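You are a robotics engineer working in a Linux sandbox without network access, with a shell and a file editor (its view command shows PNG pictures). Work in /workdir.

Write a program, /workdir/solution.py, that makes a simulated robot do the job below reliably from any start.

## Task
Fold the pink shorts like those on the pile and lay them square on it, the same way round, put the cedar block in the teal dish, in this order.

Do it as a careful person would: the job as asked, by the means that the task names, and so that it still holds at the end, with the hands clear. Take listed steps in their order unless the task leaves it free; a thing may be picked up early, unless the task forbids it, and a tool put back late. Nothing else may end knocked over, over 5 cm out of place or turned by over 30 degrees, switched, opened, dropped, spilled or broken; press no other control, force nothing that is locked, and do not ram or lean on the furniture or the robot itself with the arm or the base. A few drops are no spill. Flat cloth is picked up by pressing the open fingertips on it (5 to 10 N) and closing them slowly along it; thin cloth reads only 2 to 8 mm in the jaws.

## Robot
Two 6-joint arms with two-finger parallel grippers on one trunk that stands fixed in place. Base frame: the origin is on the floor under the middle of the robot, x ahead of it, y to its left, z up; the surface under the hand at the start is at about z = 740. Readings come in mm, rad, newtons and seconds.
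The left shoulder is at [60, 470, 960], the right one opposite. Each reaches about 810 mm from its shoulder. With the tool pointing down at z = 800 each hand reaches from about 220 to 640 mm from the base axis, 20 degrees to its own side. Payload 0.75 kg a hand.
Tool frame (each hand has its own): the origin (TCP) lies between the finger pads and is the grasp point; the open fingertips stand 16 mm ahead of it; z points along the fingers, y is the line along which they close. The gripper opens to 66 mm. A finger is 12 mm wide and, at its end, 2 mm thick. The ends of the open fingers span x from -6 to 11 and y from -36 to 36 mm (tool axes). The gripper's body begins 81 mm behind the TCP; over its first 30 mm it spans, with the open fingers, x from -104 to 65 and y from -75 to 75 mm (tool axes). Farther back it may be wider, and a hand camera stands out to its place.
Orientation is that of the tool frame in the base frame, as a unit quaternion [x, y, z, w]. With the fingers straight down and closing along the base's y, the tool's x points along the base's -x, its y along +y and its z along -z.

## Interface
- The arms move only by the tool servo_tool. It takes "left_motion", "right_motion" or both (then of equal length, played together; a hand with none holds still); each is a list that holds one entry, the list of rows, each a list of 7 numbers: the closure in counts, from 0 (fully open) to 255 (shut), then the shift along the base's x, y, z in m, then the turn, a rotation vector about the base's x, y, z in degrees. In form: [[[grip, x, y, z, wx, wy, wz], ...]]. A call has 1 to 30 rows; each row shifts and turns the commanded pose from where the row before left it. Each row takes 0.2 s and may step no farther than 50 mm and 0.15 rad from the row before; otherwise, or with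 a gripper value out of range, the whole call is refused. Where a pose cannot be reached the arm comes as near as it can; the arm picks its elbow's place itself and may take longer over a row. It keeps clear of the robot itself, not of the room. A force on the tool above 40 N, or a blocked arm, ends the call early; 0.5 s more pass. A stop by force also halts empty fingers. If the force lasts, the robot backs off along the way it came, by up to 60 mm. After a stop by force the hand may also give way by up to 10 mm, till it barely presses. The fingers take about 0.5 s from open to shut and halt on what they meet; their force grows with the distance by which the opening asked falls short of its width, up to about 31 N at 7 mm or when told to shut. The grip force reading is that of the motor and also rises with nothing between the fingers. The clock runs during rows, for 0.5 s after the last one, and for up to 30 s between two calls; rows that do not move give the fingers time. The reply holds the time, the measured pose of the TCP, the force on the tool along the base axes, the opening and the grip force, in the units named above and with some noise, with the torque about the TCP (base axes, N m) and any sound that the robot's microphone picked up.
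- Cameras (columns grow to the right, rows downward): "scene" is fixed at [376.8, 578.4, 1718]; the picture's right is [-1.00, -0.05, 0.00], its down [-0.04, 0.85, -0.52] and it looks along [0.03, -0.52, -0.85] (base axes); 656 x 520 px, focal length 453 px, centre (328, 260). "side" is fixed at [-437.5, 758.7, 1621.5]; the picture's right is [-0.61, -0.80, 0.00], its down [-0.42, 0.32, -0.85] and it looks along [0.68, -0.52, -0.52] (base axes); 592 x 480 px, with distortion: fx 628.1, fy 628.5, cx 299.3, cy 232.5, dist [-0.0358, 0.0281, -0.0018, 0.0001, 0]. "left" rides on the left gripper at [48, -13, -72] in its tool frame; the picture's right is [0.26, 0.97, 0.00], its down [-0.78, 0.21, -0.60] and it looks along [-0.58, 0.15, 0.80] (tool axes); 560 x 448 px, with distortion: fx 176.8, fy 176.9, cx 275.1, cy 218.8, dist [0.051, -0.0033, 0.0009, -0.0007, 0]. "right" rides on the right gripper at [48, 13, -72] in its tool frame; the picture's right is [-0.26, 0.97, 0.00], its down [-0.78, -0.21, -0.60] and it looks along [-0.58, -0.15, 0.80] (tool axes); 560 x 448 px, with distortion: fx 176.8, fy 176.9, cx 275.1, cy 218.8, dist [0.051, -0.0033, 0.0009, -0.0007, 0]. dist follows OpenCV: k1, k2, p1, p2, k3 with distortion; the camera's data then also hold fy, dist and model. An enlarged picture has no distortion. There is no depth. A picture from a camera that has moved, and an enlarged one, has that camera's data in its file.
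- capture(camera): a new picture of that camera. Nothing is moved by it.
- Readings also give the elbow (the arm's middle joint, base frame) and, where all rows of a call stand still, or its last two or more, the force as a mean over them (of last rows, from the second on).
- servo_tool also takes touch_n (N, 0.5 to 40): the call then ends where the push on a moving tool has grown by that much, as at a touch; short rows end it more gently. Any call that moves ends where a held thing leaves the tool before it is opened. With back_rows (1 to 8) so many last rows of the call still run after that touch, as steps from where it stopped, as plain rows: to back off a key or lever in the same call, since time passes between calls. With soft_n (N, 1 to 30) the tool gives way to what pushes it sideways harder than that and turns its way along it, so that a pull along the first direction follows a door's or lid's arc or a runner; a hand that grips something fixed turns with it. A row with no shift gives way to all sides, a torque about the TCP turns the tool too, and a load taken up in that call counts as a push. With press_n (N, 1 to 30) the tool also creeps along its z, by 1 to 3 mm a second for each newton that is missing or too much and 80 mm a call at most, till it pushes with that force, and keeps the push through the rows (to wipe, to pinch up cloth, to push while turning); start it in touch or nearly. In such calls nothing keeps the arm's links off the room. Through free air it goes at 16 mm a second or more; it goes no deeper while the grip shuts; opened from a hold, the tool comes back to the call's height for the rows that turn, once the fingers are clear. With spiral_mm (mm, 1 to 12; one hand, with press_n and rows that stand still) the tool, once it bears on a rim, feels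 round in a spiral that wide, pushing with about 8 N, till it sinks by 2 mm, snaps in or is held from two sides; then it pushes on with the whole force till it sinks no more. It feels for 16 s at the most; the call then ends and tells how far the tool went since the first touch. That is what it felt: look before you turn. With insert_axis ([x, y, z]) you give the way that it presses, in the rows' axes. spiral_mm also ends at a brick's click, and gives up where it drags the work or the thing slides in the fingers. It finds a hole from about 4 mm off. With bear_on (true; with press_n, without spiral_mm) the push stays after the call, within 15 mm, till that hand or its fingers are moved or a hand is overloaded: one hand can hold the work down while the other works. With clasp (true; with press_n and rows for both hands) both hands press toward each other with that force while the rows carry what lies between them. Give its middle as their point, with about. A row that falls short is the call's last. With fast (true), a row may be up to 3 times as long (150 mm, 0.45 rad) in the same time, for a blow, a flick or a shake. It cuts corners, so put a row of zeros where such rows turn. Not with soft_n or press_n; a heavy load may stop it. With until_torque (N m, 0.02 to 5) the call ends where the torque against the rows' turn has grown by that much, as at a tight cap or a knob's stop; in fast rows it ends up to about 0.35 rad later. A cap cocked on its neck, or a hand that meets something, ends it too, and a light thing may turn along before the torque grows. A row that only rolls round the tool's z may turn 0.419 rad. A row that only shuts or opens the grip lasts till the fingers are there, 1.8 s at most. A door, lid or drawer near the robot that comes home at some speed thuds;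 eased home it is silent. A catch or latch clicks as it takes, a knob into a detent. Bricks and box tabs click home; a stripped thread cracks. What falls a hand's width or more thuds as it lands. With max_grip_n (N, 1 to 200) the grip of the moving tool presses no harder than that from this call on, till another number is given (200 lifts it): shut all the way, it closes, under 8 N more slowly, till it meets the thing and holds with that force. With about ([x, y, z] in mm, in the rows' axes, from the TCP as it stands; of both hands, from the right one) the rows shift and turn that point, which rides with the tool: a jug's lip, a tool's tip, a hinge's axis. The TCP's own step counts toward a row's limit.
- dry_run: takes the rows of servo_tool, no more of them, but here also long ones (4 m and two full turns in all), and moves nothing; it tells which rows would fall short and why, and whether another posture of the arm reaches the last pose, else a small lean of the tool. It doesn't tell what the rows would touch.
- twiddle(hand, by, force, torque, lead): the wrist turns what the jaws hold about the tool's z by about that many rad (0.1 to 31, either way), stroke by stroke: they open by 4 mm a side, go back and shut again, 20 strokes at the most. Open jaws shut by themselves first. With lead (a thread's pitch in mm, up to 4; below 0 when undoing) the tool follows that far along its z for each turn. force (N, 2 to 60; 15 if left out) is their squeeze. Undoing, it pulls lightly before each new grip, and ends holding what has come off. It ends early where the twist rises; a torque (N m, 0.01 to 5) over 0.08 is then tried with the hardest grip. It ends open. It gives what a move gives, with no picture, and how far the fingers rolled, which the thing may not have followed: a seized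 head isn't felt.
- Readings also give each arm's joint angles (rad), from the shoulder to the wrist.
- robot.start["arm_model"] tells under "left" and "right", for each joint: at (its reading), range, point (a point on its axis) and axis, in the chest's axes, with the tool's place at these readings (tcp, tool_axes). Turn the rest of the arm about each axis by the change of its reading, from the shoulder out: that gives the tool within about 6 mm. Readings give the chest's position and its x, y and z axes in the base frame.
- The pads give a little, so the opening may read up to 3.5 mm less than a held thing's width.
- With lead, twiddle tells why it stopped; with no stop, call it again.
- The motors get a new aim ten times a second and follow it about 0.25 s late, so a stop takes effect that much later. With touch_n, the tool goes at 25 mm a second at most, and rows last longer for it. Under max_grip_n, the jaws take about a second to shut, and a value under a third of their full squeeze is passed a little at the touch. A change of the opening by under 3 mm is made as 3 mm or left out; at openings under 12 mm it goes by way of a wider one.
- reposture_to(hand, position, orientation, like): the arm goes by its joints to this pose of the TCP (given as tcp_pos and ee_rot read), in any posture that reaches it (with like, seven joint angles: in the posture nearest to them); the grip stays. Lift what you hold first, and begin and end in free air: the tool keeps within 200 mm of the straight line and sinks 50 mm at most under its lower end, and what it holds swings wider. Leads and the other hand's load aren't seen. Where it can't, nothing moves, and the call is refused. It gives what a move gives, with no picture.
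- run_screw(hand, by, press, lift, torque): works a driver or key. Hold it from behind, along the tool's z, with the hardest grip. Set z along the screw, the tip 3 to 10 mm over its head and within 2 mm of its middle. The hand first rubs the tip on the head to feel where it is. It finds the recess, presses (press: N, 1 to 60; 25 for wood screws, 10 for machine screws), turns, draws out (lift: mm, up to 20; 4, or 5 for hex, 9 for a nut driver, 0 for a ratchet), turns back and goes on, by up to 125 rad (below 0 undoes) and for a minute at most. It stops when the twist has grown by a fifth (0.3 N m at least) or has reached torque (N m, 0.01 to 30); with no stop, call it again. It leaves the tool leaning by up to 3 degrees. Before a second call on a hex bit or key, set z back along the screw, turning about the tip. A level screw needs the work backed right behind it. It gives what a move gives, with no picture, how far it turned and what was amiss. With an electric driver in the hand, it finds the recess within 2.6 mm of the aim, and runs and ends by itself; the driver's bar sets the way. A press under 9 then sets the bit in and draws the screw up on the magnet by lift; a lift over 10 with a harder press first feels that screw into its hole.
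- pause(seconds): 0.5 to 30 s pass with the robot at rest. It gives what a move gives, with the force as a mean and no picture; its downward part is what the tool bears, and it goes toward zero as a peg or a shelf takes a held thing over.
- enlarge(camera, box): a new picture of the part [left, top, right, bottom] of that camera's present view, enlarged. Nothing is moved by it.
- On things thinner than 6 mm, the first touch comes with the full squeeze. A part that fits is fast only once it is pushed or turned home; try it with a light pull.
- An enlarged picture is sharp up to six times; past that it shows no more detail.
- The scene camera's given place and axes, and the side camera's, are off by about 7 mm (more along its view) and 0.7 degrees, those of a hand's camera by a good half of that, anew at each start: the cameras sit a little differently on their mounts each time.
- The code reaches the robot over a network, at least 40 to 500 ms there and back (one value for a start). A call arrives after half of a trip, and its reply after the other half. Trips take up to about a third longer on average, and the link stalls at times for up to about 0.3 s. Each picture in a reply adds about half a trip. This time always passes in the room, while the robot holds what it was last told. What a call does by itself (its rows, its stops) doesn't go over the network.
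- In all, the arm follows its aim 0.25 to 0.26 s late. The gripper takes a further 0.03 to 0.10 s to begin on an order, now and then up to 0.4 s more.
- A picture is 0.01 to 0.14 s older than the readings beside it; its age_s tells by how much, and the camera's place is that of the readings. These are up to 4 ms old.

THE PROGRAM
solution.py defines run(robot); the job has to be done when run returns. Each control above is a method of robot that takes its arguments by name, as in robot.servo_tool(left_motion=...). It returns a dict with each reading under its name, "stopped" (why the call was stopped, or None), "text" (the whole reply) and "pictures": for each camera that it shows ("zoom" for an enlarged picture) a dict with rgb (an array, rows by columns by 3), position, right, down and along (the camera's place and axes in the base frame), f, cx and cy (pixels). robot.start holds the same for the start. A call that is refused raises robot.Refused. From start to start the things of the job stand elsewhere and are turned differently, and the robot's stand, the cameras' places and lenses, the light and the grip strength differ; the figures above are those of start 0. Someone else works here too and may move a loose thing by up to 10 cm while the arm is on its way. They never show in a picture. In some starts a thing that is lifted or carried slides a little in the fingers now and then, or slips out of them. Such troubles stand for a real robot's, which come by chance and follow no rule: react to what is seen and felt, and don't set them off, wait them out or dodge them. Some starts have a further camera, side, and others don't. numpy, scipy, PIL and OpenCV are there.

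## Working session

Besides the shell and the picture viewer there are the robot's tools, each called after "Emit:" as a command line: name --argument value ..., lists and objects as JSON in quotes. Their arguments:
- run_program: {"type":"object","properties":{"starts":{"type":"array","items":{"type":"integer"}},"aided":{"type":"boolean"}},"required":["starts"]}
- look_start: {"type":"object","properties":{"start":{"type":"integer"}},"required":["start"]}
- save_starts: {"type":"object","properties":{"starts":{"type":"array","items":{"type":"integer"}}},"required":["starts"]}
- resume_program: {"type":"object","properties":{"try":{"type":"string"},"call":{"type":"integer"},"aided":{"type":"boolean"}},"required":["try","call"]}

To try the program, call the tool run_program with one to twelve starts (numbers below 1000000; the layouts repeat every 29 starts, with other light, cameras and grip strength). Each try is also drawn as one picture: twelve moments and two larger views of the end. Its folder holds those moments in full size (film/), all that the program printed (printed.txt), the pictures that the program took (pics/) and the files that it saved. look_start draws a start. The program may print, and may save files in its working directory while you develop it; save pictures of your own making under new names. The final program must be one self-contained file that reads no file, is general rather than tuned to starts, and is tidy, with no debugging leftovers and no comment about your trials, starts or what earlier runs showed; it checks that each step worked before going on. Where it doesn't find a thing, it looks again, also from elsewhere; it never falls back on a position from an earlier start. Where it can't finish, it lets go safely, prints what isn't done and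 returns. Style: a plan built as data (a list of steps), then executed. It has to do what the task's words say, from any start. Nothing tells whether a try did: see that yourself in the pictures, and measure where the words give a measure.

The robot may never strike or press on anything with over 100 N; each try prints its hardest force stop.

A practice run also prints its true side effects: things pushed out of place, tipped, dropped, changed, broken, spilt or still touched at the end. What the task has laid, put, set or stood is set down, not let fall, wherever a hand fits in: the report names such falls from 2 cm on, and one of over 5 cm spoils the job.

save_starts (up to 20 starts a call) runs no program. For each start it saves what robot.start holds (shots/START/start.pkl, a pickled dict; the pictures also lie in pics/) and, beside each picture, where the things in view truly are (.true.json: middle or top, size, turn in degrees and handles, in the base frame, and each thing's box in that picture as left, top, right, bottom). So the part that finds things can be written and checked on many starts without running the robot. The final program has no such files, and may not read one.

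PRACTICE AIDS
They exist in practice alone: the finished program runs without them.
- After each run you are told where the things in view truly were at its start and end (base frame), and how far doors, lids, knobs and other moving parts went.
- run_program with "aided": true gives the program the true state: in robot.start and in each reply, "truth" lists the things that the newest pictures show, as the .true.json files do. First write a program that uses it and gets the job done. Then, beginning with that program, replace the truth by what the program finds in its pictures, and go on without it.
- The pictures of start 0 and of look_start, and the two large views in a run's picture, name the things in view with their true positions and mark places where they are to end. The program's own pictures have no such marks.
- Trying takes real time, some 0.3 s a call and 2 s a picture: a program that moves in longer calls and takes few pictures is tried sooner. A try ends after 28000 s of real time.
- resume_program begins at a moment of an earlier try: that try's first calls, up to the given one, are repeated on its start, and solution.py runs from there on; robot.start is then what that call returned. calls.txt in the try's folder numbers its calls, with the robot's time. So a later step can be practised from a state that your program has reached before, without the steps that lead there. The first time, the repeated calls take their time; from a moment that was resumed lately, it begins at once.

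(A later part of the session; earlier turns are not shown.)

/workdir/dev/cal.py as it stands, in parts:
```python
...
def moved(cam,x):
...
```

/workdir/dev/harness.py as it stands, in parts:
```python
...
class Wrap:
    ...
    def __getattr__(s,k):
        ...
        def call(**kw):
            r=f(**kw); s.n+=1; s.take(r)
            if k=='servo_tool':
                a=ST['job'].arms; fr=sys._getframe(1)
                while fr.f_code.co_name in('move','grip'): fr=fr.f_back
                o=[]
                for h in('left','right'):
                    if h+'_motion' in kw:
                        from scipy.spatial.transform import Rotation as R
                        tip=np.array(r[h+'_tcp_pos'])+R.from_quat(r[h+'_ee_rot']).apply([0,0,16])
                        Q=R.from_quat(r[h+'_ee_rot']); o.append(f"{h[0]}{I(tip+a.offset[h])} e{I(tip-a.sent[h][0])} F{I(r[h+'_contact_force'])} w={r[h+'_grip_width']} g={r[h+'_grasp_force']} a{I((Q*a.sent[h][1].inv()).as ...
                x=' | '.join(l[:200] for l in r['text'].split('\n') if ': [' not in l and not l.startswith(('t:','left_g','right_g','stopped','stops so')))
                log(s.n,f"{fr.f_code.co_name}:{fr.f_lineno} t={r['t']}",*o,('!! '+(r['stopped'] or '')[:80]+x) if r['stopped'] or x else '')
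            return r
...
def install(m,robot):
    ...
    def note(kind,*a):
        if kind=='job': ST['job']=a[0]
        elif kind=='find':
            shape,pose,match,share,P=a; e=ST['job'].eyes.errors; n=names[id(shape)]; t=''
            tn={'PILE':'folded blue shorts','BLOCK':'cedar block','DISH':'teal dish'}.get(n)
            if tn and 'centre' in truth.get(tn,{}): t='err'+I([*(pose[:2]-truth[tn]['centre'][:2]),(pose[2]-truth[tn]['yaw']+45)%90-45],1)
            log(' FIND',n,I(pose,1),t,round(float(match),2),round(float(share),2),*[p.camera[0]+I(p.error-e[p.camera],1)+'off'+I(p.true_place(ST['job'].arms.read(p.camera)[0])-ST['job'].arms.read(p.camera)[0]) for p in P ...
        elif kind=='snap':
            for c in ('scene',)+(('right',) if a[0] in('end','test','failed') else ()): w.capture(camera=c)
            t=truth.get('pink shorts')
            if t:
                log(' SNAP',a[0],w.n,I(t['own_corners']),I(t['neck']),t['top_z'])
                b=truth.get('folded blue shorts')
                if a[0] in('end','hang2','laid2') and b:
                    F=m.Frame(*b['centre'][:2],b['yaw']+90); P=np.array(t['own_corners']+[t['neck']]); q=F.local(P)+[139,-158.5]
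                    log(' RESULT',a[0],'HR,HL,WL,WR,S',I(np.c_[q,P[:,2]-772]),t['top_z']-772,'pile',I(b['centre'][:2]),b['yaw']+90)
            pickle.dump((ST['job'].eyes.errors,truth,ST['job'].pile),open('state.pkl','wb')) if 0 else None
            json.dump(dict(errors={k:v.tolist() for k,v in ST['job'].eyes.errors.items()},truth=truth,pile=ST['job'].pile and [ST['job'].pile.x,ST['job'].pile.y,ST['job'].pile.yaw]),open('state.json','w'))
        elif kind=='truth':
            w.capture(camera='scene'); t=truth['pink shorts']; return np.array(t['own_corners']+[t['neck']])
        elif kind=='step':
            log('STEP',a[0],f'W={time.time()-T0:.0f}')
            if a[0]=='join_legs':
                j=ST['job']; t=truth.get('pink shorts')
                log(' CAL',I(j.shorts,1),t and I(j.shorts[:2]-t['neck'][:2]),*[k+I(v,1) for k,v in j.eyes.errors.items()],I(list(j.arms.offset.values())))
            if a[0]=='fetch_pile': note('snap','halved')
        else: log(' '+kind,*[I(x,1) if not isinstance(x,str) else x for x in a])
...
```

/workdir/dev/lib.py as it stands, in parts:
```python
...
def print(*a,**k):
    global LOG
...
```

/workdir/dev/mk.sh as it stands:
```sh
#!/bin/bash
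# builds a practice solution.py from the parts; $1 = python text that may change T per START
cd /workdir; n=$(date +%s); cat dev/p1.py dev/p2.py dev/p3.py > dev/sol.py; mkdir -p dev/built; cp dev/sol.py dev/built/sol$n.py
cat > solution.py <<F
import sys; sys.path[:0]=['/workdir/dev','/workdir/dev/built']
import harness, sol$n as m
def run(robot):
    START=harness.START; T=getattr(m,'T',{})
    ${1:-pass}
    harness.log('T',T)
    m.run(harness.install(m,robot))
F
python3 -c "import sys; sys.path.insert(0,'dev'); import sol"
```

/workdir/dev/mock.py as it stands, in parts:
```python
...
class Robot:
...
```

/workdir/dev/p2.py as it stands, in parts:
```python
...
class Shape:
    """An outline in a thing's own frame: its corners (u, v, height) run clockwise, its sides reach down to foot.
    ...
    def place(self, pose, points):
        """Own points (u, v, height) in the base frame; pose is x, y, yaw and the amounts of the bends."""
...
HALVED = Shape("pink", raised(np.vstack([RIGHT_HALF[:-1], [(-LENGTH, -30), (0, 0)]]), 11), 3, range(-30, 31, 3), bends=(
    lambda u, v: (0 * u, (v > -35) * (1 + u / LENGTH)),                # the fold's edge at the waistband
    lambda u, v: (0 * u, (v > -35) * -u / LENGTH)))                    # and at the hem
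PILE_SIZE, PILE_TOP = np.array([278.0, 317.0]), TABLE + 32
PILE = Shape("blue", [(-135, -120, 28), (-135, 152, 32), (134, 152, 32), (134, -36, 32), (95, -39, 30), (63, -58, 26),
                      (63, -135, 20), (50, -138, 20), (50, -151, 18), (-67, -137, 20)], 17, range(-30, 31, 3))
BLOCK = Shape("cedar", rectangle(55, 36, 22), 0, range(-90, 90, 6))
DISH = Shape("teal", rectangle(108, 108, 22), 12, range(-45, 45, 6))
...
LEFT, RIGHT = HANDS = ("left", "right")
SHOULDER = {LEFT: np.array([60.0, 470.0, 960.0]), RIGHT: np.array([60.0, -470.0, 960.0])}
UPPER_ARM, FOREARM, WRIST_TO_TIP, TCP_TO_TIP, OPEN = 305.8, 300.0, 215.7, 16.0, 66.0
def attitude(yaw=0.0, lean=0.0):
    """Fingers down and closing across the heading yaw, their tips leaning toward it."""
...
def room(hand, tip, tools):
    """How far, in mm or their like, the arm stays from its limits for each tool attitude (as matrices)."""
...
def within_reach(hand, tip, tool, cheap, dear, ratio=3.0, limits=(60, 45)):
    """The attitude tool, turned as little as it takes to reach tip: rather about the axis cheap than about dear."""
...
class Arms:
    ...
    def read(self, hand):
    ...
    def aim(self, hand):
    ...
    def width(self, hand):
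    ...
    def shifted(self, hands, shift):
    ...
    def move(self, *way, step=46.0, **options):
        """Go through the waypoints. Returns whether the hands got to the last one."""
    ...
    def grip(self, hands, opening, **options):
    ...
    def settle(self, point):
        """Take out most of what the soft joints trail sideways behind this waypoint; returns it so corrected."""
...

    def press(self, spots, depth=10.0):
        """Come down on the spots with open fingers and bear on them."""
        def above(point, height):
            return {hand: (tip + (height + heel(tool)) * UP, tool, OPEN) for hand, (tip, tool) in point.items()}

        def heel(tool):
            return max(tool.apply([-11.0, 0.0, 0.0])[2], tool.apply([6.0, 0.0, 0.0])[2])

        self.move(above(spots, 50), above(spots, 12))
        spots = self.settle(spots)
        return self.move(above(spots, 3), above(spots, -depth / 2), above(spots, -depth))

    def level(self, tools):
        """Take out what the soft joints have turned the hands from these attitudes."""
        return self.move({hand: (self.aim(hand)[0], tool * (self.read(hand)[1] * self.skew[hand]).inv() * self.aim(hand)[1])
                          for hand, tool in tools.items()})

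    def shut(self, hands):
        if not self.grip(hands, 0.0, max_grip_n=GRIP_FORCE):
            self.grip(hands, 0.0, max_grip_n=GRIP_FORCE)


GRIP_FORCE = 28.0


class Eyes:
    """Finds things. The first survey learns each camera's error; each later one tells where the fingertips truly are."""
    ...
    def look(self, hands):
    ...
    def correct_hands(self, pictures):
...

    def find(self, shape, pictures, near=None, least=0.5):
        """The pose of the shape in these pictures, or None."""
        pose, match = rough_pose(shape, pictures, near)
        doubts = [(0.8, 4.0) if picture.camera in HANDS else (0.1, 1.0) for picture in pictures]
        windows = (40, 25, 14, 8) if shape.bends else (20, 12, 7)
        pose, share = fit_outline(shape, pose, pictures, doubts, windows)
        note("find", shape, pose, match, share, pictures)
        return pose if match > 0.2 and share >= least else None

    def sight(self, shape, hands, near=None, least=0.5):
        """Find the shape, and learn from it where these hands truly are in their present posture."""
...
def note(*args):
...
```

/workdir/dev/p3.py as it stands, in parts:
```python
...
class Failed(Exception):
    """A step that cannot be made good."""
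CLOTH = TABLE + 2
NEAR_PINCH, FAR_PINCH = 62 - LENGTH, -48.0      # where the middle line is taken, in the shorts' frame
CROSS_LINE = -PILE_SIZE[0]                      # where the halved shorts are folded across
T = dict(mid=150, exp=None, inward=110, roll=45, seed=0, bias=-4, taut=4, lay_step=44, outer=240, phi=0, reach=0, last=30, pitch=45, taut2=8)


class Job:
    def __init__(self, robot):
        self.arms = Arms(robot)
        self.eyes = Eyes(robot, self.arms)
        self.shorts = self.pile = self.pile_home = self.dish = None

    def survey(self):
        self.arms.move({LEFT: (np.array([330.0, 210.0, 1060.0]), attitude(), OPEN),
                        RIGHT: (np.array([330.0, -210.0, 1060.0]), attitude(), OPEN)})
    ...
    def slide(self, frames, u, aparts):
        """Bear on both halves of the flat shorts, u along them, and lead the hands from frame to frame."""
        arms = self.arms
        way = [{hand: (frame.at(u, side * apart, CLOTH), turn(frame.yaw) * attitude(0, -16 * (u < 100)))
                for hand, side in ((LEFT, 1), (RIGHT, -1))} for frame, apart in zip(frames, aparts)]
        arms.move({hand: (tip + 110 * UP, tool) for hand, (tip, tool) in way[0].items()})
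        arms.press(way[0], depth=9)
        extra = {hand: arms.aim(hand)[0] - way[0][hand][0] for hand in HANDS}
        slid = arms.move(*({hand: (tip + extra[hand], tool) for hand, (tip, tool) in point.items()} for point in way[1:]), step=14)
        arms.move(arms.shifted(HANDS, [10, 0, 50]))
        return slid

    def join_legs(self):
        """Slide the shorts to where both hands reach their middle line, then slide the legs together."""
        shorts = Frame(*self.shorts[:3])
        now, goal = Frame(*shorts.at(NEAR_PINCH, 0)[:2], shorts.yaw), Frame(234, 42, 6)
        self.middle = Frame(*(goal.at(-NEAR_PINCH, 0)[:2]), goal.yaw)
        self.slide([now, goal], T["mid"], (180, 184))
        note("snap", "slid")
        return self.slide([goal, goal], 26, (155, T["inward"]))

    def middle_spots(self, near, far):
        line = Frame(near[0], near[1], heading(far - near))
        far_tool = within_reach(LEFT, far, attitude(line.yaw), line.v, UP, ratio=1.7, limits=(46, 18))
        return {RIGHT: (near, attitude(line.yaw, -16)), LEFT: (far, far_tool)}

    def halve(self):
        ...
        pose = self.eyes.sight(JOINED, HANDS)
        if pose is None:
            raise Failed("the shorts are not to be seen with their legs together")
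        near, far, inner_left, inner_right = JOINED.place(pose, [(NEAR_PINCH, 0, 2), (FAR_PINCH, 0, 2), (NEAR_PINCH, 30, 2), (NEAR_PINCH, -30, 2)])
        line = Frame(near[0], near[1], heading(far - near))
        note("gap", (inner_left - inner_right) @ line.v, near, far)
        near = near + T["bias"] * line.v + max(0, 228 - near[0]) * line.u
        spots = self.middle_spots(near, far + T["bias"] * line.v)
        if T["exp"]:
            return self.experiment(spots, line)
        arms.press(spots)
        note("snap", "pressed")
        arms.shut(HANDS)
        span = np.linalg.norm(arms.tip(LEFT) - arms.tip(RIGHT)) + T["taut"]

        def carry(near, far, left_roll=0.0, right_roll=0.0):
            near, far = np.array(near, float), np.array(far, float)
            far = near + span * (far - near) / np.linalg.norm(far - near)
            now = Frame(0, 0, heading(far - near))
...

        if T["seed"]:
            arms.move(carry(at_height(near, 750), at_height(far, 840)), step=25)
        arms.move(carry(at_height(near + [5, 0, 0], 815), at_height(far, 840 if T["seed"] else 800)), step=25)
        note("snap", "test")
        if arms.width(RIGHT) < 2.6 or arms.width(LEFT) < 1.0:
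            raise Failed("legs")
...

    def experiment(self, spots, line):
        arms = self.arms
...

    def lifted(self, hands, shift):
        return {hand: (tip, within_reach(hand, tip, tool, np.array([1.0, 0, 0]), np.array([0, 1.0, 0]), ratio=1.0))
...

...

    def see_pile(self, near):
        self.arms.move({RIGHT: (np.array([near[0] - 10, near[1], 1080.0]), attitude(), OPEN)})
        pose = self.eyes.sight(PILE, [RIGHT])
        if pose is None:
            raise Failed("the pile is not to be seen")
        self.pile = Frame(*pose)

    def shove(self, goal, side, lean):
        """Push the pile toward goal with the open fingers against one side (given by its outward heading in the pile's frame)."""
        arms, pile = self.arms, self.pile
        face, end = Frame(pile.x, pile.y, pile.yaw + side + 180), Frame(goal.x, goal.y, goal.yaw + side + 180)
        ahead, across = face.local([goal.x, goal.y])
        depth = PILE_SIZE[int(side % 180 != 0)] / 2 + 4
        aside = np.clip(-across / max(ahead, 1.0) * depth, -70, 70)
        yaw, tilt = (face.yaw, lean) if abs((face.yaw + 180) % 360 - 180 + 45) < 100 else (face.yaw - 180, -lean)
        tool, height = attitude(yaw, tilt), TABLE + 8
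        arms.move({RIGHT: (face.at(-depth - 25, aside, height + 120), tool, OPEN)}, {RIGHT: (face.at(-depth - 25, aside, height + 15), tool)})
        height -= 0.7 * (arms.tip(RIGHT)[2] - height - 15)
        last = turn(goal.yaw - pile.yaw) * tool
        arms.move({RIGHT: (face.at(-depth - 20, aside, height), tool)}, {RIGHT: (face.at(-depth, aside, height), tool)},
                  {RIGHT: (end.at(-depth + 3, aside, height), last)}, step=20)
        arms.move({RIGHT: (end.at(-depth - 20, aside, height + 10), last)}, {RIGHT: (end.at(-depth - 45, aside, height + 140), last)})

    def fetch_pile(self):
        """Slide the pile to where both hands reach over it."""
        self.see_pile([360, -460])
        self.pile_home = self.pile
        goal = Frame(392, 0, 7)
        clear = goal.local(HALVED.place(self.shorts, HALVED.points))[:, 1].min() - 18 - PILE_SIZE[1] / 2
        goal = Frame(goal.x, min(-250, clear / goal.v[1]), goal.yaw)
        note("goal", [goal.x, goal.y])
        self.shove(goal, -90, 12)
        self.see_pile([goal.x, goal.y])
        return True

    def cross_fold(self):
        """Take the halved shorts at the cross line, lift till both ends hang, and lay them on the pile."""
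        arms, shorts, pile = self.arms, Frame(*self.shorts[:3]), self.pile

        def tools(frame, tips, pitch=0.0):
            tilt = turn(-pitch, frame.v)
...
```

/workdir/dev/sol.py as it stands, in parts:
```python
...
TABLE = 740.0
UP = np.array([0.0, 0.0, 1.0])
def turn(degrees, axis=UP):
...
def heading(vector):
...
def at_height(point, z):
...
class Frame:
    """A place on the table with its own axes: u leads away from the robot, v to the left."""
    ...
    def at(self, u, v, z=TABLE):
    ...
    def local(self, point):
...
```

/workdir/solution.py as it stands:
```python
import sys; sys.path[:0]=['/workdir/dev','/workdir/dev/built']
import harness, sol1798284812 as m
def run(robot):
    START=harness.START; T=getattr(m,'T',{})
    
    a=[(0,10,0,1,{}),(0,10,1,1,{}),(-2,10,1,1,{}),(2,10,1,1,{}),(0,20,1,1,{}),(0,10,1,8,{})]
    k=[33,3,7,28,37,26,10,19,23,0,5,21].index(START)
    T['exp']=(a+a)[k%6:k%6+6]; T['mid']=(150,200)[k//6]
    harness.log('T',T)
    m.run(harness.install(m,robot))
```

View /workdir/dev/v.png

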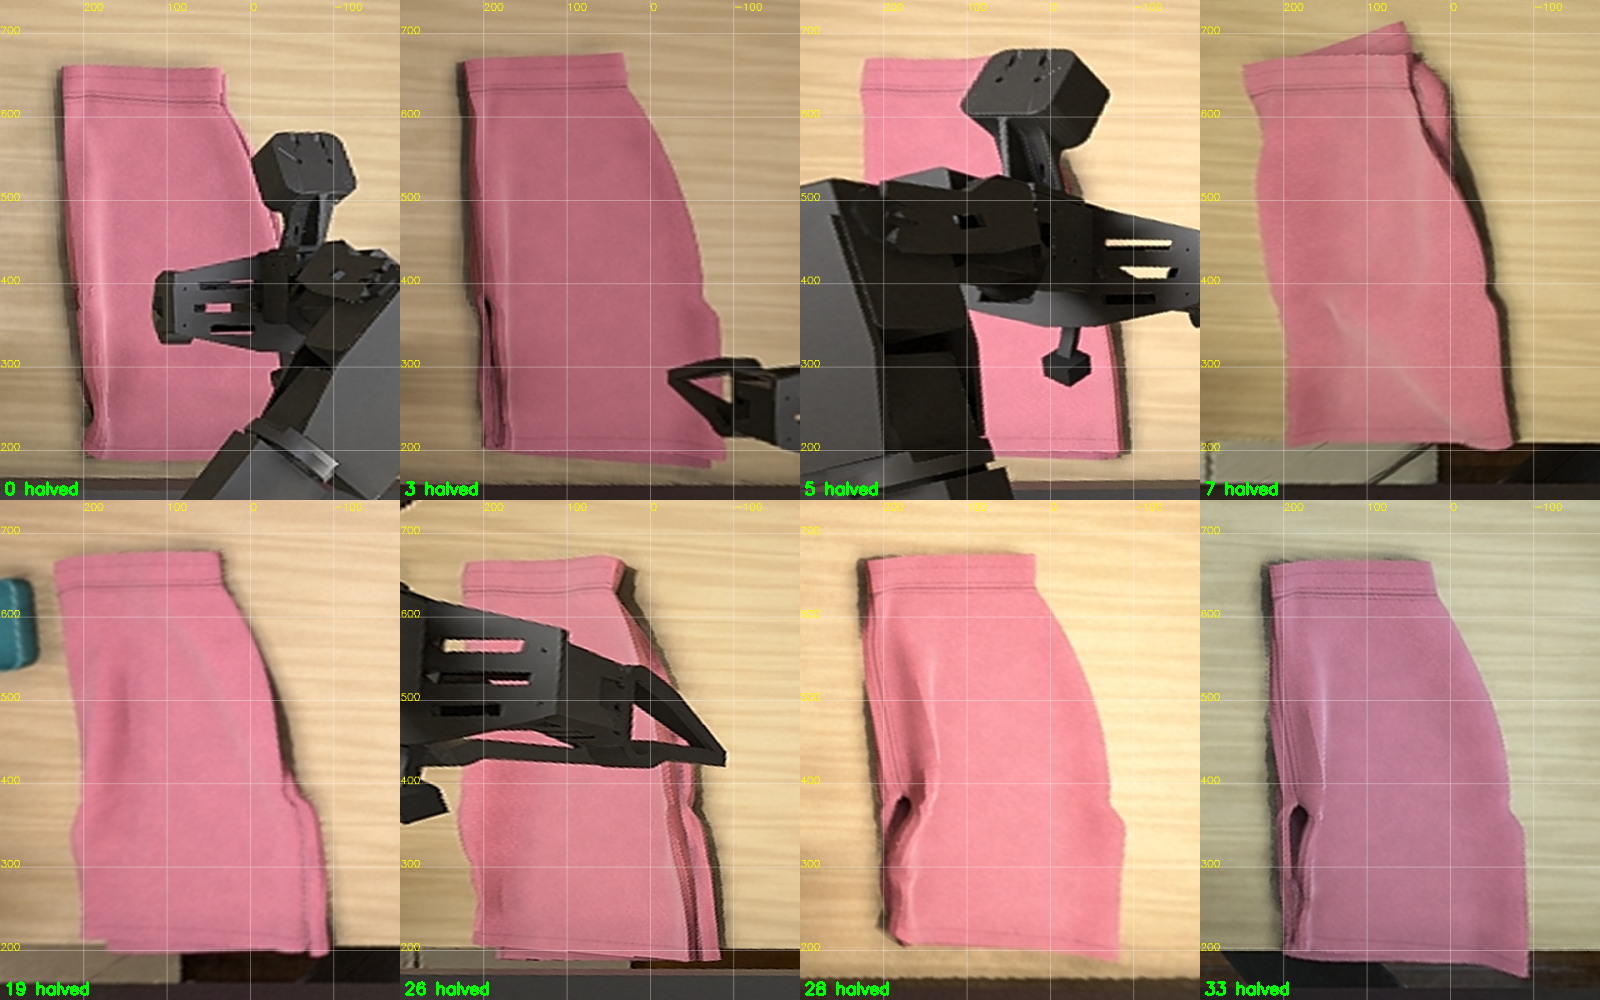

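```bash
cd /workdir/dev; python3 - <<'E'
s=open('p2.py').read()
a=s.index("    def press(self"); b=s.index("GRIP_FORCE = 28.0")
s=s[:a]+'''    def press(self, spots, depth=10.0):
        """Come down on the spots (waypoints for the fingertips) and bear on them."""
        def above(point, height):
            return {hand: (tip + (height + heel(tool)) * UP, tool, *rest) for hand, (tip, tool, *rest) in point.items()}

        def heel(tool):
            return max(tool.apply([-11.0, 0.0, 0.0])[2], tool.apply([6.0, 0.0, 0.0])[2])

        if not self.move(above(spots, 50), above(spots, 12)):
            return False
        spots = self.settle(spots)
        return self.move(above(spots, 3), above(spots, -depth / 2), above(spots, -depth))

    def shut(self, hands, rows=1, force=28.0, shifts={}):
        start = {hand: (*self.aim(hand), self.opening[hand]) for hand in hands}
        if not self.move(*({hand: (tip + share * shifts.get(hand, 0), tool, (1 - share) * opening) for hand, (tip, tool, opening) in start.items()}
                           for share in np.arange(1, rows + 1) / rows), max_grip_n=force):
            self.grip(hands, 0.0, max_grip_n=force)


'''+s[b+len("GRIP_FORCE = 28.0\n\n\n"):]
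s=s.replace('''BLOCK = Shape(''','''PACKET = Shape("pink", [(-139, -125, 48), (-139, 148, 52), (136, 148, 50), (136, -50, 44), (95, -52, 44), (50, -78, 42),
                        (45, -152, 40), (-60, -142, 42)], 33, range(-30, 31, 3))
BLOCK = Shape(''')
open('p2.py','w').write(s)

s=open('p3.py').read()
s=s.replace('Frame(234, 42, 6)','Frame(now[0] * 0.7 + 70, 42, 6)').replace("now, goal = Frame(*shorts.at(NEAR_PINCH, 0)[:2], shorts.yaw), Frame(now[0] * 0.7 + 70, 42, 6)","now = Frame(*shorts.at(NEAR_PINCH, 0)[:2], shorts.yaw)\n        goal = Frame(now.x - T['back'], 42, 6)")
a=s.index('        if T["exp"]:'); b=s.index("        arms.press(spots)\n")
s=s[:a]+s[b:]
a=s.index("    def experiment("); b=s.index("    def lifted(")
s=s[:a]+s[b:]
s=s.replace("""        if T["seed"]:
            arms.move(carry(at_height(near, 750), at_height(far, 840)), step=25)
        arms.move(carry(at_height(near + [5, 0, 0], 815), at_height(far, 840 if T["seed"] else 800)), step=25)
""","""        arms.move(carry(at_height(near + [5, 0, 0], 815), at_height(far, 800)), step=25)
""")
s=s.replace("        arms.move({hand: (tip + 110 * UP, tool) for hand, (tip, tool) in way[0].items()})","        arms.move({hand: (tip + 110 * UP, tool, OPEN) for hand, (tip, tool) in way[0].items()})")
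a=s.index("    def see_pile(")
s=s[:a]+'''    def see_pile(self, near):
        """Look down on the pile; once the shorts lie on it, they show where it is."""
        self.arms.move({RIGHT: (np.array([near.x - 10, near.y, 1080.0]), attitude(), OPEN)})
        pose = self.eyes.sight(PILE if self.under is None else PACKET, [RIGHT], least=0.3)
        if pose is None:
            raise Failed("the pile is not to be seen")
        self.pile = Frame(*pose[:3])
        if self.under is not None:
            self.pile = Frame(*self.pile.at(self.under.x, self.under.y)[:2], self.pile.yaw + self.under.yaw)

    def shove(self, goal):
        """One push toward goal with the shut fingers, on the place of the pile's side that also turns it as needed."""
        arms, pile = self.arms, self.pile
        way = np.array([goal.x - pile.x, goal.y - pile.y, goal.yaw - pile.yaw])
        way /= np.ceil(abs(way[1]) / LONGEST_PUSH)
        end = Frame(*(way + [pile.x, pile.y, pile.yaw]))
        ahead, across = Frame(0, 0, pile.yaw + way[2] / 2).local(way)
        side = -np.sign(across)
        v = side * (PILE_SIZE[1] / 2 + 6)
        u = np.clip((T["rho"] ** 2 * np.radians(way[2]) + v * ahead) / across, max(-100, 240 - pile.at(0, v)[0]), 100)
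        note("n:", f"shove {np.round([pile.x, pile.y, pile.yaw], 1)} way {way.round(1)} u {u:.0f};")

        def point(frame, clear, height):
            tip = frame.at(u, v + side * clear, height)
            tool = turn(-28 * side, frame.u) * attitude(frame.yaw, -np.clip((310 - tip[0]) / 3, 0, 18))
            return {RIGHT: (tip, within_reach(RIGHT, tip, tool, frame.v, frame.u), 0.0)}

        height = TABLE + 8
        if not arms.move(point(pile, 25, height + 150), point(pile, 25, height + 15)):
            return False
        height -= 0.7 * (arms.tip(RIGHT)[2] - height - 15)
        pushed = arms.move(point(pile, 20, height), point(pile, 0, height), point(end, 0, height), step=20)
        there = end if pushed else Frame(*(arms.tip(RIGHT) - end.at(u, v) + end.at(0, 0))[:2], end.yaw)
        arms.move(point(there, 20, height + 10), point(there, 35, height + 150))
        self.pile = there
        return pushed

    def move_pile(self, goal, tolerance):
        for _ in range(4):
            if abs(self.pile.local([goal.x, goal.y])[1]) < tolerance:
                return True
            self.shove(goal)
            self.see_pile(self.pile)
        return False

    def fetch_pile(self):
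        """Slide the pile to where both hands reach over it."""
        self.see_pile(Frame(360, -460, 0))
        self.pile_home = self.pile
        goal = Frame(392, 0, 7)
        clear = goal.local(HALVED.place(self.shorts, HALVED.points))[:, 1].min() - 18 - PILE_SIZE[1] / 2
        goal = Frame(goal.x, min(-250, clear / goal.v[1]), goal.yaw)
        note("goal", [goal.x, goal.y])
        return self.move_pile(goal, 18)

    def cross_fold(self):
        """Take the halved shorts at the cross line, lift till both ends hang, and lay them on the pile."""
        arms, shorts, pile = self.arms, Frame(*self.shorts[:3]), self.pile

        def tools(frame, tips, pitch=0.0, yaw=T["yaw2"], roll=T["roll2"]):
            tilt = turn(-pitch, frame.v)
            return {hand: (tip, within_reach(hand, tip, tilt * tool, frame.v, tilt.apply(frame.u))) for hand, tool, tip in
                    zip(HANDS, (attitude(frame.yaw - 90, 36), turn(roll, frame.u) * attitude(frame.yaw + yaw)), tips)}

        arms.move(tools(pile, [pile.at(0, 190, 930), pile.at(0, -60, 930)], roll=0))
        pose = self.eyes.sight(PILE, HANDS, near=(pile.x, pile.y, 40))
        if pose is None:
            raise Failed("the pile is not to be seen")
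        self.pile = pile = Frame(*pose)
        over_pile = dict(arms.offset)
        arms.move(tools(shorts, [shorts.at(CROSS_LINE, 30, 900), shorts.at(CROSS_LINE, -230, 900)], 0, T["yaw"], 0))
        self.shorts = self.eyes.sight(HALVED, HANDS)
        if self.shorts is None:
            raise Failed("the halved shorts are not to be seen")
        shorts = Frame(*self.shorts[:3])
        edge_top, edge_mid = shorts.local(HALVED.place(self.shorts, [(0, 0, 0), (CROSS_LINE, -17, 0)]))[:, 1]
        line = Frame(*shorts.at(CROSS_LINE, 0)[:2], shorts.yaw)
        inner, outer, shift, opening = edge_mid - 42, line.at(0, -T["outer"], CLOTH), np.zeros(3), T["open"]
        if T["edge"]:
            closing = turn(line.yaw + T["yaw"]).apply([0, 1, 0])
            shift = closing * opening / 2 * T["edge"]
            outer = line.at(0, -286 - 9, CLOTH) + closing * opening / 2
            outer -= line.u * ((outer + shift - line.at(0, 0)) @ line.u)
        spots = tools(line, [line.at(0, inner, CLOTH), outer], 0, T["yaw"], T["tilt"])
        arms.press({LEFT: (*spots[LEFT], OPEN), RIGHT: (*spots[RIGHT], opening)}, T["depth"])
        note("snap", "pressed2")
        arms.shut(HANDS, T["rows"], T["force"], {RIGHT: shift})
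        if min(arms.width(hand) for hand in HANDS) < 1.0:
            raise Failed("empty")
        taken = np.array([line.local(arms.tip(hand))[1] for hand in HANDS]) + np.array([0.5, -0.5]) * T["taut2"]
        left_edge = (PILE_SIZE[1] - max(edge_top, edge_mid)) / 2 + 8

        def over(ahead, height, pitch):
            return tools(pile, pile.at(np.full(2, ahead - PILE_SIZE[0] / 2), left_edge + taken, PILE_TOP + height), pitch)

        arms.move(tools(line, line.at(np.zeros(2), taken, 800), 0, T["yaw"], T["tilt"]), step=25)
        note("snap", "test2")
        arms.move(tools(line, line.at(np.zeros(2), taken, 1050), 25), step=35)
        arms.offset.update(over_pile)
        reach, pitch = T["reach"], T["pitch"]
        arms.move(over(235 + reach, 290, pitch), step=35)
        note("snap", "hang2")
        arms.move(over(235 + reach, 255, pitch), over(205 + reach, 185, pitch), over(125 + reach / 2, 105, pitch * 0.7),
                  over(T["last"] + 12, 25, 10), over(T["last"], 16, 0), step=30)
        note("snap", "laid2")
        arms.grip(HANDS, 40)
        arms.move({LEFT: arms.shifted([LEFT], [0, 55, 75])[LEFT], RIGHT: arms.shifted([RIGHT], [0, -2.0 * T["roll2"], 100])[RIGHT]})
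        arms.move({LEFT: (np.array([300.0, 420.0, 1000.0]), attitude(), OPEN),
                   RIGHT: (np.array([pile.x - 10, pile.y, 1080.0]), attitude(), OPEN)})
        note("snap", "end")
        pose = self.eyes.sight(PACKET, [RIGHT], near=(pile.x, pile.y, 80), least=0.2)
        if pose is None:
            raise Failed("the folded shorts are not to be seen")
        self.under = Frame(*Frame(*pose[:3]).local([pile.x, pile.y]), pile.yaw - pose[2])
        return True

    def return_pile(self):
        return self.move_pile(self.pile_home, 15)

    def look_for(self, shape, hand, near=None):
        """Find a small thing with this hand's camera, from above where it was last seen or else from the hand's side."""
        side = np.sign(SHOULDER[hand][1])
        views = [(470, 400 * side, 1020), (430, 150 * side, 1050), (480, 560 * side, 980)]
        for view in ([] if near is None else [(min(near[0] - 60, 520), near[1], 960)]) + views:
            tip = np.array(view, float)
            self.arms.move({hand: (tip, within_reach(hand, tip, attitude(), np.array([0, 1.0, 0]), np.array([1.0, 0, 0]), ratio=1.0))})
            pose = self.eyes.find(shape, self.eyes.look([hand]))
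            if pose is not None:
                return pose
        raise Failed(f"the {shape.colour} thing is not to be seen")

    @staticmethod
    def block_grasp(hand, block, least_lean=0.0):
        """The yaw and lean with which this hand can close across the block's width, or None."""
        yaws, leans = np.meshgrid(np.add.outer([0, 180], [0, -8, 8, -15, 15]).ravel(), np.arange(least_lean, max(least_lean, 30) + 1, 3.0))
        options = sorted((lean + 1.5 * abs((yaw + 90) % 180 - 90), (block[2] + yaw + 180) % 360 - 180, lean)
                         for yaw, lean in zip(yaws.ravel(), leans.ravel()))
        return next(((yaw, lean) for _, yaw, lean in options if abs(yaw - heading(block[:2] - SHOULDER[hand][:2])) < 110 and
                     all(room(hand, at_height(block, z), attitude(yaw, lean).as_matrix()) > 6 for z in (TABLE, TABLE + 70))), None)

    @staticmethod
    def pointing(hand, spot):
        """The yaw and least lean with which this hand reaches out to a spot on the table."""
        yaw = heading(spot[:2] - SHOULDER[hand][:2])
        return yaw, next((lean for lean in range(0, 46, 3) if room(hand, at_height(spot, TABLE + 30), attitude(yaw, lean).as_matrix()) > 8), 45)

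    def hover(self, hand, shape, pose, tool):
        """Bring the hand over a small thing and look again; returns where it is now, or None if it has been moved."""
        tip = at_height(pose, TABLE + 110) + 60 * tool.apply(-UP) * [1, 1, 0]
        self.arms.move({hand: (tip, tool)})
        pictures = self.eyes.look([hand])
        seen = self.eyes.find(shape, pictures, near=(*pose[:2], 160))
        if seen is None or np.linalg.norm(seen[:2] - pose[:2]) > 25:
            return None
        self.eyes.correct_hands(pictures)
        return seen

    def draw_block(self, hand, block):
        """Bear on the block and slide it toward the hand's shoulder."""
        arms = self.arms
        yaw, lean = self.pointing(hand, block)
        arms.grip([hand], OPEN)
        block = self.hover(hand, BLOCK, block, attitude(yaw, lean))
        if block is not None:
            arms.press({hand: (at_height(block, BLOCK.top), attitude(yaw, lean), 8.0)}, depth=7)
            way = np.linalg.norm(block[:2] - SHOULDER[hand][:2]) - 560
            arms.move(arms.shifted([hand], turn(yaw).apply([-np.clip(way, 25, 110), 0, 0])), step=15)
            arms.move(arms.shifted([hand], 90 * UP))

    def take_block(self, hand, block, least_lean):
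        """Grip the block; returns the lean of the hand if it holds it, else None."""
        arms = self.arms
        grasp = self.block_grasp(hand, block, least_lean)
        if grasp is None:
            return self.draw_block(hand, block)
        arms.grip([hand], OPEN)
        block = self.hover(hand, BLOCK, block, attitude(*grasp))
        if block is None:
            return None
        tool = attitude(*grasp)
        spot = {hand: (at_height(block, TABLE + 5) + 8 * tool.apply(UP) * [1, 1, 0], tool)}
        above = {hand: (spot[hand][0] + 35 * UP, tool)}
        arms.move(above)
        lower = arms.settle(above)[hand][0] - (35 + 0.5 * (arms.tip(hand)[2] - above[hand][0][2])) * UP
        if arms.move({hand: (lower, tool)}, step=12) and arms.tip(hand)[2] < TABLE + 16:
            arms.grip([hand], 0.0, max_grip_n=25)
            if 28 < arms.width(hand) < 60:
                return grasp[1]
        arms.grip([hand], OPEN)
        arms.move(arms.shifted([hand], 90 * UP))
        return None

    def set_block(self, hand, spot, tool):
        arms = self.arms
        above = {hand: (spot + 40 * UP + 8 * tool.apply(UP) * [1, 1, 0], tool)}
        if arms.move(above) and arms.width(hand) > 28:
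            arms.move({hand: (arms.settle(above)[hand][0] - 39 * UP, tool)}, step=12)
        arms.grip([hand], 54)
        arms.move(arms.shifted([hand], 60 * UP - 40 * tool.apply(UP)))

    def deliver_block(self):
        """The right hand brings the block to the middle of the table, the left one takes it on to the dish."""
        arms, block = self.arms, None
        for _ in range(10):
            hand = RIGHT if block is None or block[1] < -130 else LEFT
            block = self.look_for(BLOCK, hand, block)
            if np.abs(Frame(*self.dish).local(block)).max() < 38:
                return True
            hand = RIGHT if block[1] < -130 else LEFT
            if hand == LEFT:
                arms.move({RIGHT: (np.array([380.0, -400.0, 1020.0]), attitude(), OPEN)})
            lean = self.take_block(hand, block, 15.0 if hand == RIGHT else self.pointing(LEFT, self.dish)[1])
            if lean is None:
                continue
            carried = arms.move(arms.shifted([hand], 50 * UP))
            if hand == RIGHT:
                corner = self.pile.at(PILE_SIZE[0] / 2 + 55, PILE_SIZE[1] / 2 + 55, TABLE + 55)
                if carried and block[1] < corner[1]:
                    tool = within_reach(hand, corner, attitude(self.pointing(hand, corner)[0], lean), turn(25).apply([0, 1, 0]), UP)
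                    carried = arms.move({hand: (corner, tool)})
                spot, tool = at_height(RELAY, TABLE), attitude(-10, lean)
            else:
                tool = attitude(self.pointing(hand, self.dish)[0], lean)
                dish = self.hover(hand, DISH, self.dish, tool) if carried else self.dish
                self.dish = self.look_for(DISH, hand, self.dish) if dish is None else dish
                yaw, least = self.pointing(hand, self.dish)
                spot, tool = at_height(self.dish, TABLE + 4), attitude(yaw, max(lean, least))
            if carried and arms.width(hand) > 28:
                self.set_block(hand, spot, tool)
                block = spot
            else:
                arms.move(arms.shifted([hand], 60 * UP))
                block = arms.tip(hand)
        return False


def run(robot):
    job = Job(robot)
    note("job", job)
    try:
        for step in (job.survey, job.join_legs, job.halve, job.see_halved, job.fetch_pile, job.cross_fold, job.return_pile, job.deliver_block):
            note("step", step.__name__)
            if not step():
                raise Failed(step.__name__)
        note("snap", "final")
    except Failed as trouble:
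        print("Not done:", trouble)
        note("snap", "failed")
'''
s=s.replace("T = dict(mid=150, exp=None, inward=110,","LONGEST_PUSH, RELAY = 190.0, (410.0, 0.0)\nT = dict(back=14, rho=170, edge=0, yaw=90, yaw2=90, roll2=0, tilt=0, open=66, rows=1, force=28, depth=10, mid=180, inward=110,").replace("taut2=8","taut2=0")
s=s.replace("self.shorts = self.pile = self.pile_home = self.dish = None","self.shorts = self.pile = self.pile_home = self.under = self.dish = None")
open('p3.py','w').write(s)

s=open('mock.py').read()
a=s.index("    def find(self"); 
s=s[:a]+'''    d=T['cedar block']; st['block']=np.array([*d['centre'][:2],d['yaw']])
    def find(self,shape,*a,**k):
        j=st['job']
        if shape is m.JOINED: return np.array([j.middle.x,j.middle.y,5,42,0,0,0.])
        if shape is m.HALVED: return np.array([668,215,0,0,0.])
        if shape in (): pass
        if shape is m.PILE or shape is m.PACKET: return st['pile'] if j.pile is None else np.array([j.pile.x,j.pile.y,j.pile.yaw])
        if shape is m.BLOCK: return st['block'].copy()
        d=T['teal dish']; return np.array([*(d.get('centre') or d['top'])[:2],d['yaw']])
    if 'sb' not in globals(): sb,db,tb=m.Job.set_block,m.Job.draw_block,m.Job.take_block
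    def set_block(self,hand,spot,tool): sb(self,hand,spot,tool); st['block']=np.array([*spot[:2],m.heading(-tool.apply([1,0,0]))])
    def draw_block(self,hand,block): db(self,hand,block); st['block'][:2]=self.arms.tip(hand)[:2]; print('  drawn',block.round(),st['block'].round())
    def take_block(self,*a): r.held=36; return tb(self,*a)
    m.Job.set_block,m.Job.draw_block,m.Job.take_block=set_block,draw_block,take_block
    m.note=note; m.Eyes.find=find; m.Eyes.calibrate=lambda s,x:np.array([S[0],S[1],0.]); m.Eyes.look=lambda s,h:[]
    import os; m.T.update(eval(os.environ.get('T','{}'))) if hasattr(m,'T') else 0
    r=Robot(i); m.run(r); print('start',i,'time',round(r.t))
'''
open('mock.py','w').write(s)
s=open('harness.py').read()
s=s.replace("tn={'PILE':'folded blue shorts',","tn={'PILE':'folded blue shorts','PACKET':'folded blue shorts',").replace("a[0] in('end','test','failed')","a[0] in('end','test','failed','test2','hang2')")
s=s.replace("if a[0] in('end','hang2','laid2') and b:","if a[0] in('end','hang2','laid2','final') and b:")
s=s.replace("while fr.f_code.co_name in('move','grip')","while fr.f_code.co_name in('move','grip','<genexpr>')")
open('harness.py','w').write(s)
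E
./mk.sh; python3 mock.py $(seq 0 28) 2>&1 | cut -c1-120 | head -120
```

```text
  reach halve 530 left -5 [618.0, 183.0, 784.0] [0.59, -0.36, -0.72]
start 0 time 126
start 1 time 142
Traceback (most recent call last):
  File "/workdir/dev/mock.py", line 26, in <module>
    T=geo.fulltruth(i); S=T['pink shorts']['neck']; b=T['folded blue shorts']; st={'pile':np.array([*b['centre'][:2],b['
                                                      ~^^^^^^^^^^^^^^^^^^^^^^
KeyError: 'folded blue shorts'
```

```bash
cd /workdir/dev; sed -i "s/b=T\['folded blue shorts'\];/b=T.get('folded blue shorts') or T.get('folded yellow shorts') or dict(centre=[380,S[1]-490],yaw=-90);/; s/d=T\['cedar block'\];/d=T.get('cedar block') or dict(centre=[700,-450],yaw=0);/" mock.py; python3 mock.py $(seq 0 28) 2>&1 | grep -v "halve 530"| cut -c1-120 | head -120
```

```text
start 0 time 126
start 1 time 142
start 2 time 143
start 3 time 125
  reach halve 505 right -10 [290.0, 46.0, 809.0] [-0.27, -0.02, -0.96]
  reach halve 505 right -9 [290.0, 46.0, 749.0] [-0.27, -0.02, -0.96]
  reach shut 379 right -9 [290.0, 46.0, 749.0] [-0.27, -0.02, -0.96]
  reach halve 517 right -3 [291.0, 45.0, 769.0] [-0.28, 0.01, -0.96]
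  drawn [ 651. -271.  -57.] [ 591. -291.  -57.]
start 4 time 137
start 5 time 126
  reach halve 505 right -10 [290.0, 46.0, 809.0] [-0.27, -0.02, -0.96]
  reach halve 505 right -9 [290.0, 46.0, 749.0] [-0.27, -0.02, -0.96]
  reach shut 379 right -9 [290.0, 46.0, 749.0] [-0.27, -0.02, -0.96]
  reach halve 517 right -3 [291.0, 45.0, 769.0] [-0.28, 0.01, -0.96]
start 6 time 142
  reach halve 505 right -10 [290.0, 46.0, 809.0] [-0.27, -0.02, -0.96]
  reach halve 505 right -9 [290.0, 46.0, 749.0] [-0.27, -0.02, -0.96]
  reach shut 379 right -9 [290.0, 46.0, 749.0] [-0.27, -0.02, -0.96]
  reach halve 517 right -3 [291.0, 45.0, 769.0] [-0.28, 0.01, -0.96]
start 7 time 124
start 8 time 142
start 9 time 142
  reach halve 505 right -10 [290.0, 46.0, 809.0] [-0.27, -0.02, -0.96]
  reach halve 505 right -9 [290.0, 46.0, 749.0] [-0.27, -0.02, -0.96]
  reach shut 379 right -9 [290.0, 46.0, 749.0] [-0.27, -0.02, -0.96]
  reach halve 517 right -3 [291.0, 45.0, 769.0] [-0.28, 0.01, -0.96]
start 10 time 144
start 11 time 142
start 12 time 145
  drawn [ 713. -258. -162.] [ 608. -292. -162.]
start 13 time 152
start 14 time 145
  reach halve 505 right -10 [290.0, 46.0, 809.0] [-0.27, -0.02, -0.96]
  reach halve 505 right -9 [290.0, 46.0, 749.0] [-0.27, -0.02, -0.96]
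  reach shut 379 right -9 [290.0, 46.0, 749.0] [-0.27, -0.02, -0.96]
  reach halve 517 right -3 [291.0, 45.0, 769.0] [-0.28, 0.01, -0.96]
  drawn [ 716. -347. -123.] [ 610. -367. -123.]
start 15 time 157
  drawn [ 719. -362.  -97.] [ 613. -379.  -97.]
start 16 time 138
  reach halve 505 right -10 [290.0, 46.0, 809.0] [-0.27, -0.02, -0.96]
  reach halve 505 right -9 [290.0, 46.0, 749.0] [-0.27, -0.02, -0.96]
  reach shut 379 right -9 [290.0, 46.0, 749.0] [-0.27, -0.02, -0.96]
  reach halve 517 right -3 [291.0, 45.0, 769.0] [-0.28, 0.01, -0.96]
  drawn [ 753. -406.  -19.] [ 643. -416.  -19.]
start 17 time 155
start 18 time 142
  reach halve 505 right -10 [290.0, 46.0, 809.0] [-0.27, -0.02, -0.96]
  reach halve 505 right -9 [290.0, 46.0, 749.0] [-0.27, -0.02, -0.96]
  reach shut 379 right -9 [290.0, 46.0, 749.0] [-0.27, -0.02, -0.96]
  reach halve 517 right -3 [291.0, 45.0, 769.0] [-0.28, 0.01, -0.96]
start 19 time 144
start 20 time 142
  drawn [ 719. -252.  -98.] [ 615. -287.  -98.]
start 21 time 155
  drawn [ 702. -274.  142.] [ 597. -306.  142.]
start 22 time 138
start 23 time 144
  reach halve 505 right -10 [290.0, 46.0, 809.0] [-0.27, -0.02, -0.96]
  reach halve 505 right -9 [290.0, 46.0, 749.0] [-0.27, -0.02, -0.96]
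  reach shut 379 right -9 [290.0, 46.0, 749.0] [-0.27, -0.02, -0.96]
  reach halve 517 right -3 [291.0, 45.0, 769.0] [-0.28, 0.01, -0.96]
start 24 time 125
start 25 time 142
  reach halve 505 right -10 [290.0, 46.0, 809.0] [-0.27, -0.02, -0.96]
  reach halve 505 right -9 [290.0, 46.0, 749.0] [-0.27, -0.02, -0.96]
  reach shut 379 right -9 [290.0, 46.0, 749.0] [-0.27, -0.02, -0.96]
  reach halve 517 right -3 [291.0, 45.0, 769.0] [-0.28, 0.01, -0.96]
start 26 time 142
start 27 time 145
start 28 time 140
```

```bash
cd /workdir/dev; python3 - <<'E'
s=open('p3.py').read()
s=s.replace("return {RIGHT: (near, attitude(line.yaw, -16)),","return {RIGHT: (near, inward(near, line.yaw)),")
s=s.replace("attitude(frame.yaw, -np.clip((310 - tip[0]) / 3, 0, 18))","inward(tip, frame.yaw)")
s=s.replace("class Job:","""def inward(tip, yaw):
    \"\"\"The upright attitude, leaning away from the robot's trunk as far as it takes to clear it.\"\"\"
    return attitude(yaw, -np.clip((300 - tip[0]) / 3.5, 0, 18))


class Job:""")
s=s.replace("""        way = [{hand: (frame.at(u, side * apart, CLOTH), turn(frame.yaw) * attitude(0, -16 * (u < 100)))
""","""        way = [{hand: (frame.at(u, side * apart, CLOTH), inward(frame.at(u, apart), frame.yaw))
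""")
open('p3.py','w').write(s)
E
./mk.sh "
    k=[33,3,7,28,37,26,10,19,23,0,5,21].index(START)%4
    T.update([dict(),dict(rows=8,force=14),dict(edge=1,yaw=0,yaw2=0,open=50,tilt=4,rows=5,roll2=25),dict(edge=1,yaw=40,yaw2=70,open=62,tilt=4,rows=5,roll2=10)][k])"; for t in "{}" "dict(edge=1,yaw=0,yaw2=0,open=50,tilt=4,rows=5,roll2=25)" "dict(edge=1,yaw=40,yaw2=70,open=62,tilt=4,rows=5,roll2=10)"; do T=$t python3 mock.py 0 7 10 2>&1 | cut -c1-120; done; T="dict(edge=1,yaw=0,yaw2=0,open=50,tilt=4,rows=5,roll2=25)" python3 mock.py v 0 | grep -A14 "cross_fold.*right" | grep right | head -14
```

```text
  reach halve 535 left -5 [618.0, 183.0, 784.0] [0.59, -0.36, -0.72]
start 0 time 126
start 7 time 123
start 10 time 144
  reach halve 535 left -5 [618.0, 183.0, 784.0] [0.59, -0.36, -0.72]
start 0 time 127
start 7 time 124
start 10 time 144
  reach halve 535 left -5 [618.0, 183.0, 784.0] [0.59, -0.36, -0.72]
start 0 time 127
start 7 time 124
start 10 time 144
cross_fold 615 right 12 [ 399. -319.  946.] z [-0. -0. -1.] y [-0.12  0.99  0.  ]
cross_fold 621 right 7 [389. -15. 916.] z [ 0.07  0.   -1.  ] y [0. 1. 0.]
cross_fold 635 right 4 [390. -56. 770.] z [-0.    0.07 -1.  ] y [-0.    1.    0.07]
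cross_fold 635 right 3 [390. -56. 748.] z [-0.    0.07 -1.  ] y [-0.    1.    0.07]
shut 379 right 5 [390. -31. 748.] z [-0.    0.07 -1.  ] y [-0.    1.    0.07]
cross_fold 646 right 3 [390. -31. 816.] z [-0.    0.07 -1.  ] y [-0.    1.    0.07]
cross_fold 648 right 8 [ 384.  -37. 1063.] z [ 0.38  0.42 -0.82] y [-0.18  0.91  0.38]
cross_fold 651 right 9 [ 487. -334. 1072.] z [ 0.58  0.5  -0.64] y [-0.41  0.86  0.3 ]
cross_fold 653 right 15 [ 294. -358.  803.] z [-0.05  0.42 -0.91] y [-0.11  0.9   0.42]
cross_fold 656 right 1 [ 294. -358.  803.] z [-0.05  0.42 -0.91] y [-0.11  0.9   0.42]
cross_fold 657 right 3 [ 294. -408.  903.] z [-0.05  0.42 -0.91] y [-0.11  0.9   0.42]
cross_fold 658 right 12 [ 382. -260. 1096.] z [-0.  0. -1.] y [0. 1. 0.]
shove 579 right 10 [461. -54. 776.] z [ 0.46 -0.35 -0.81] y [ 0.11  0.93 -0.34]
shove 582 right 12 [ 414. -245.  762.] z [-0.01 -0.47 -0.88] y [ 0.02  0.88 -0.47]
```

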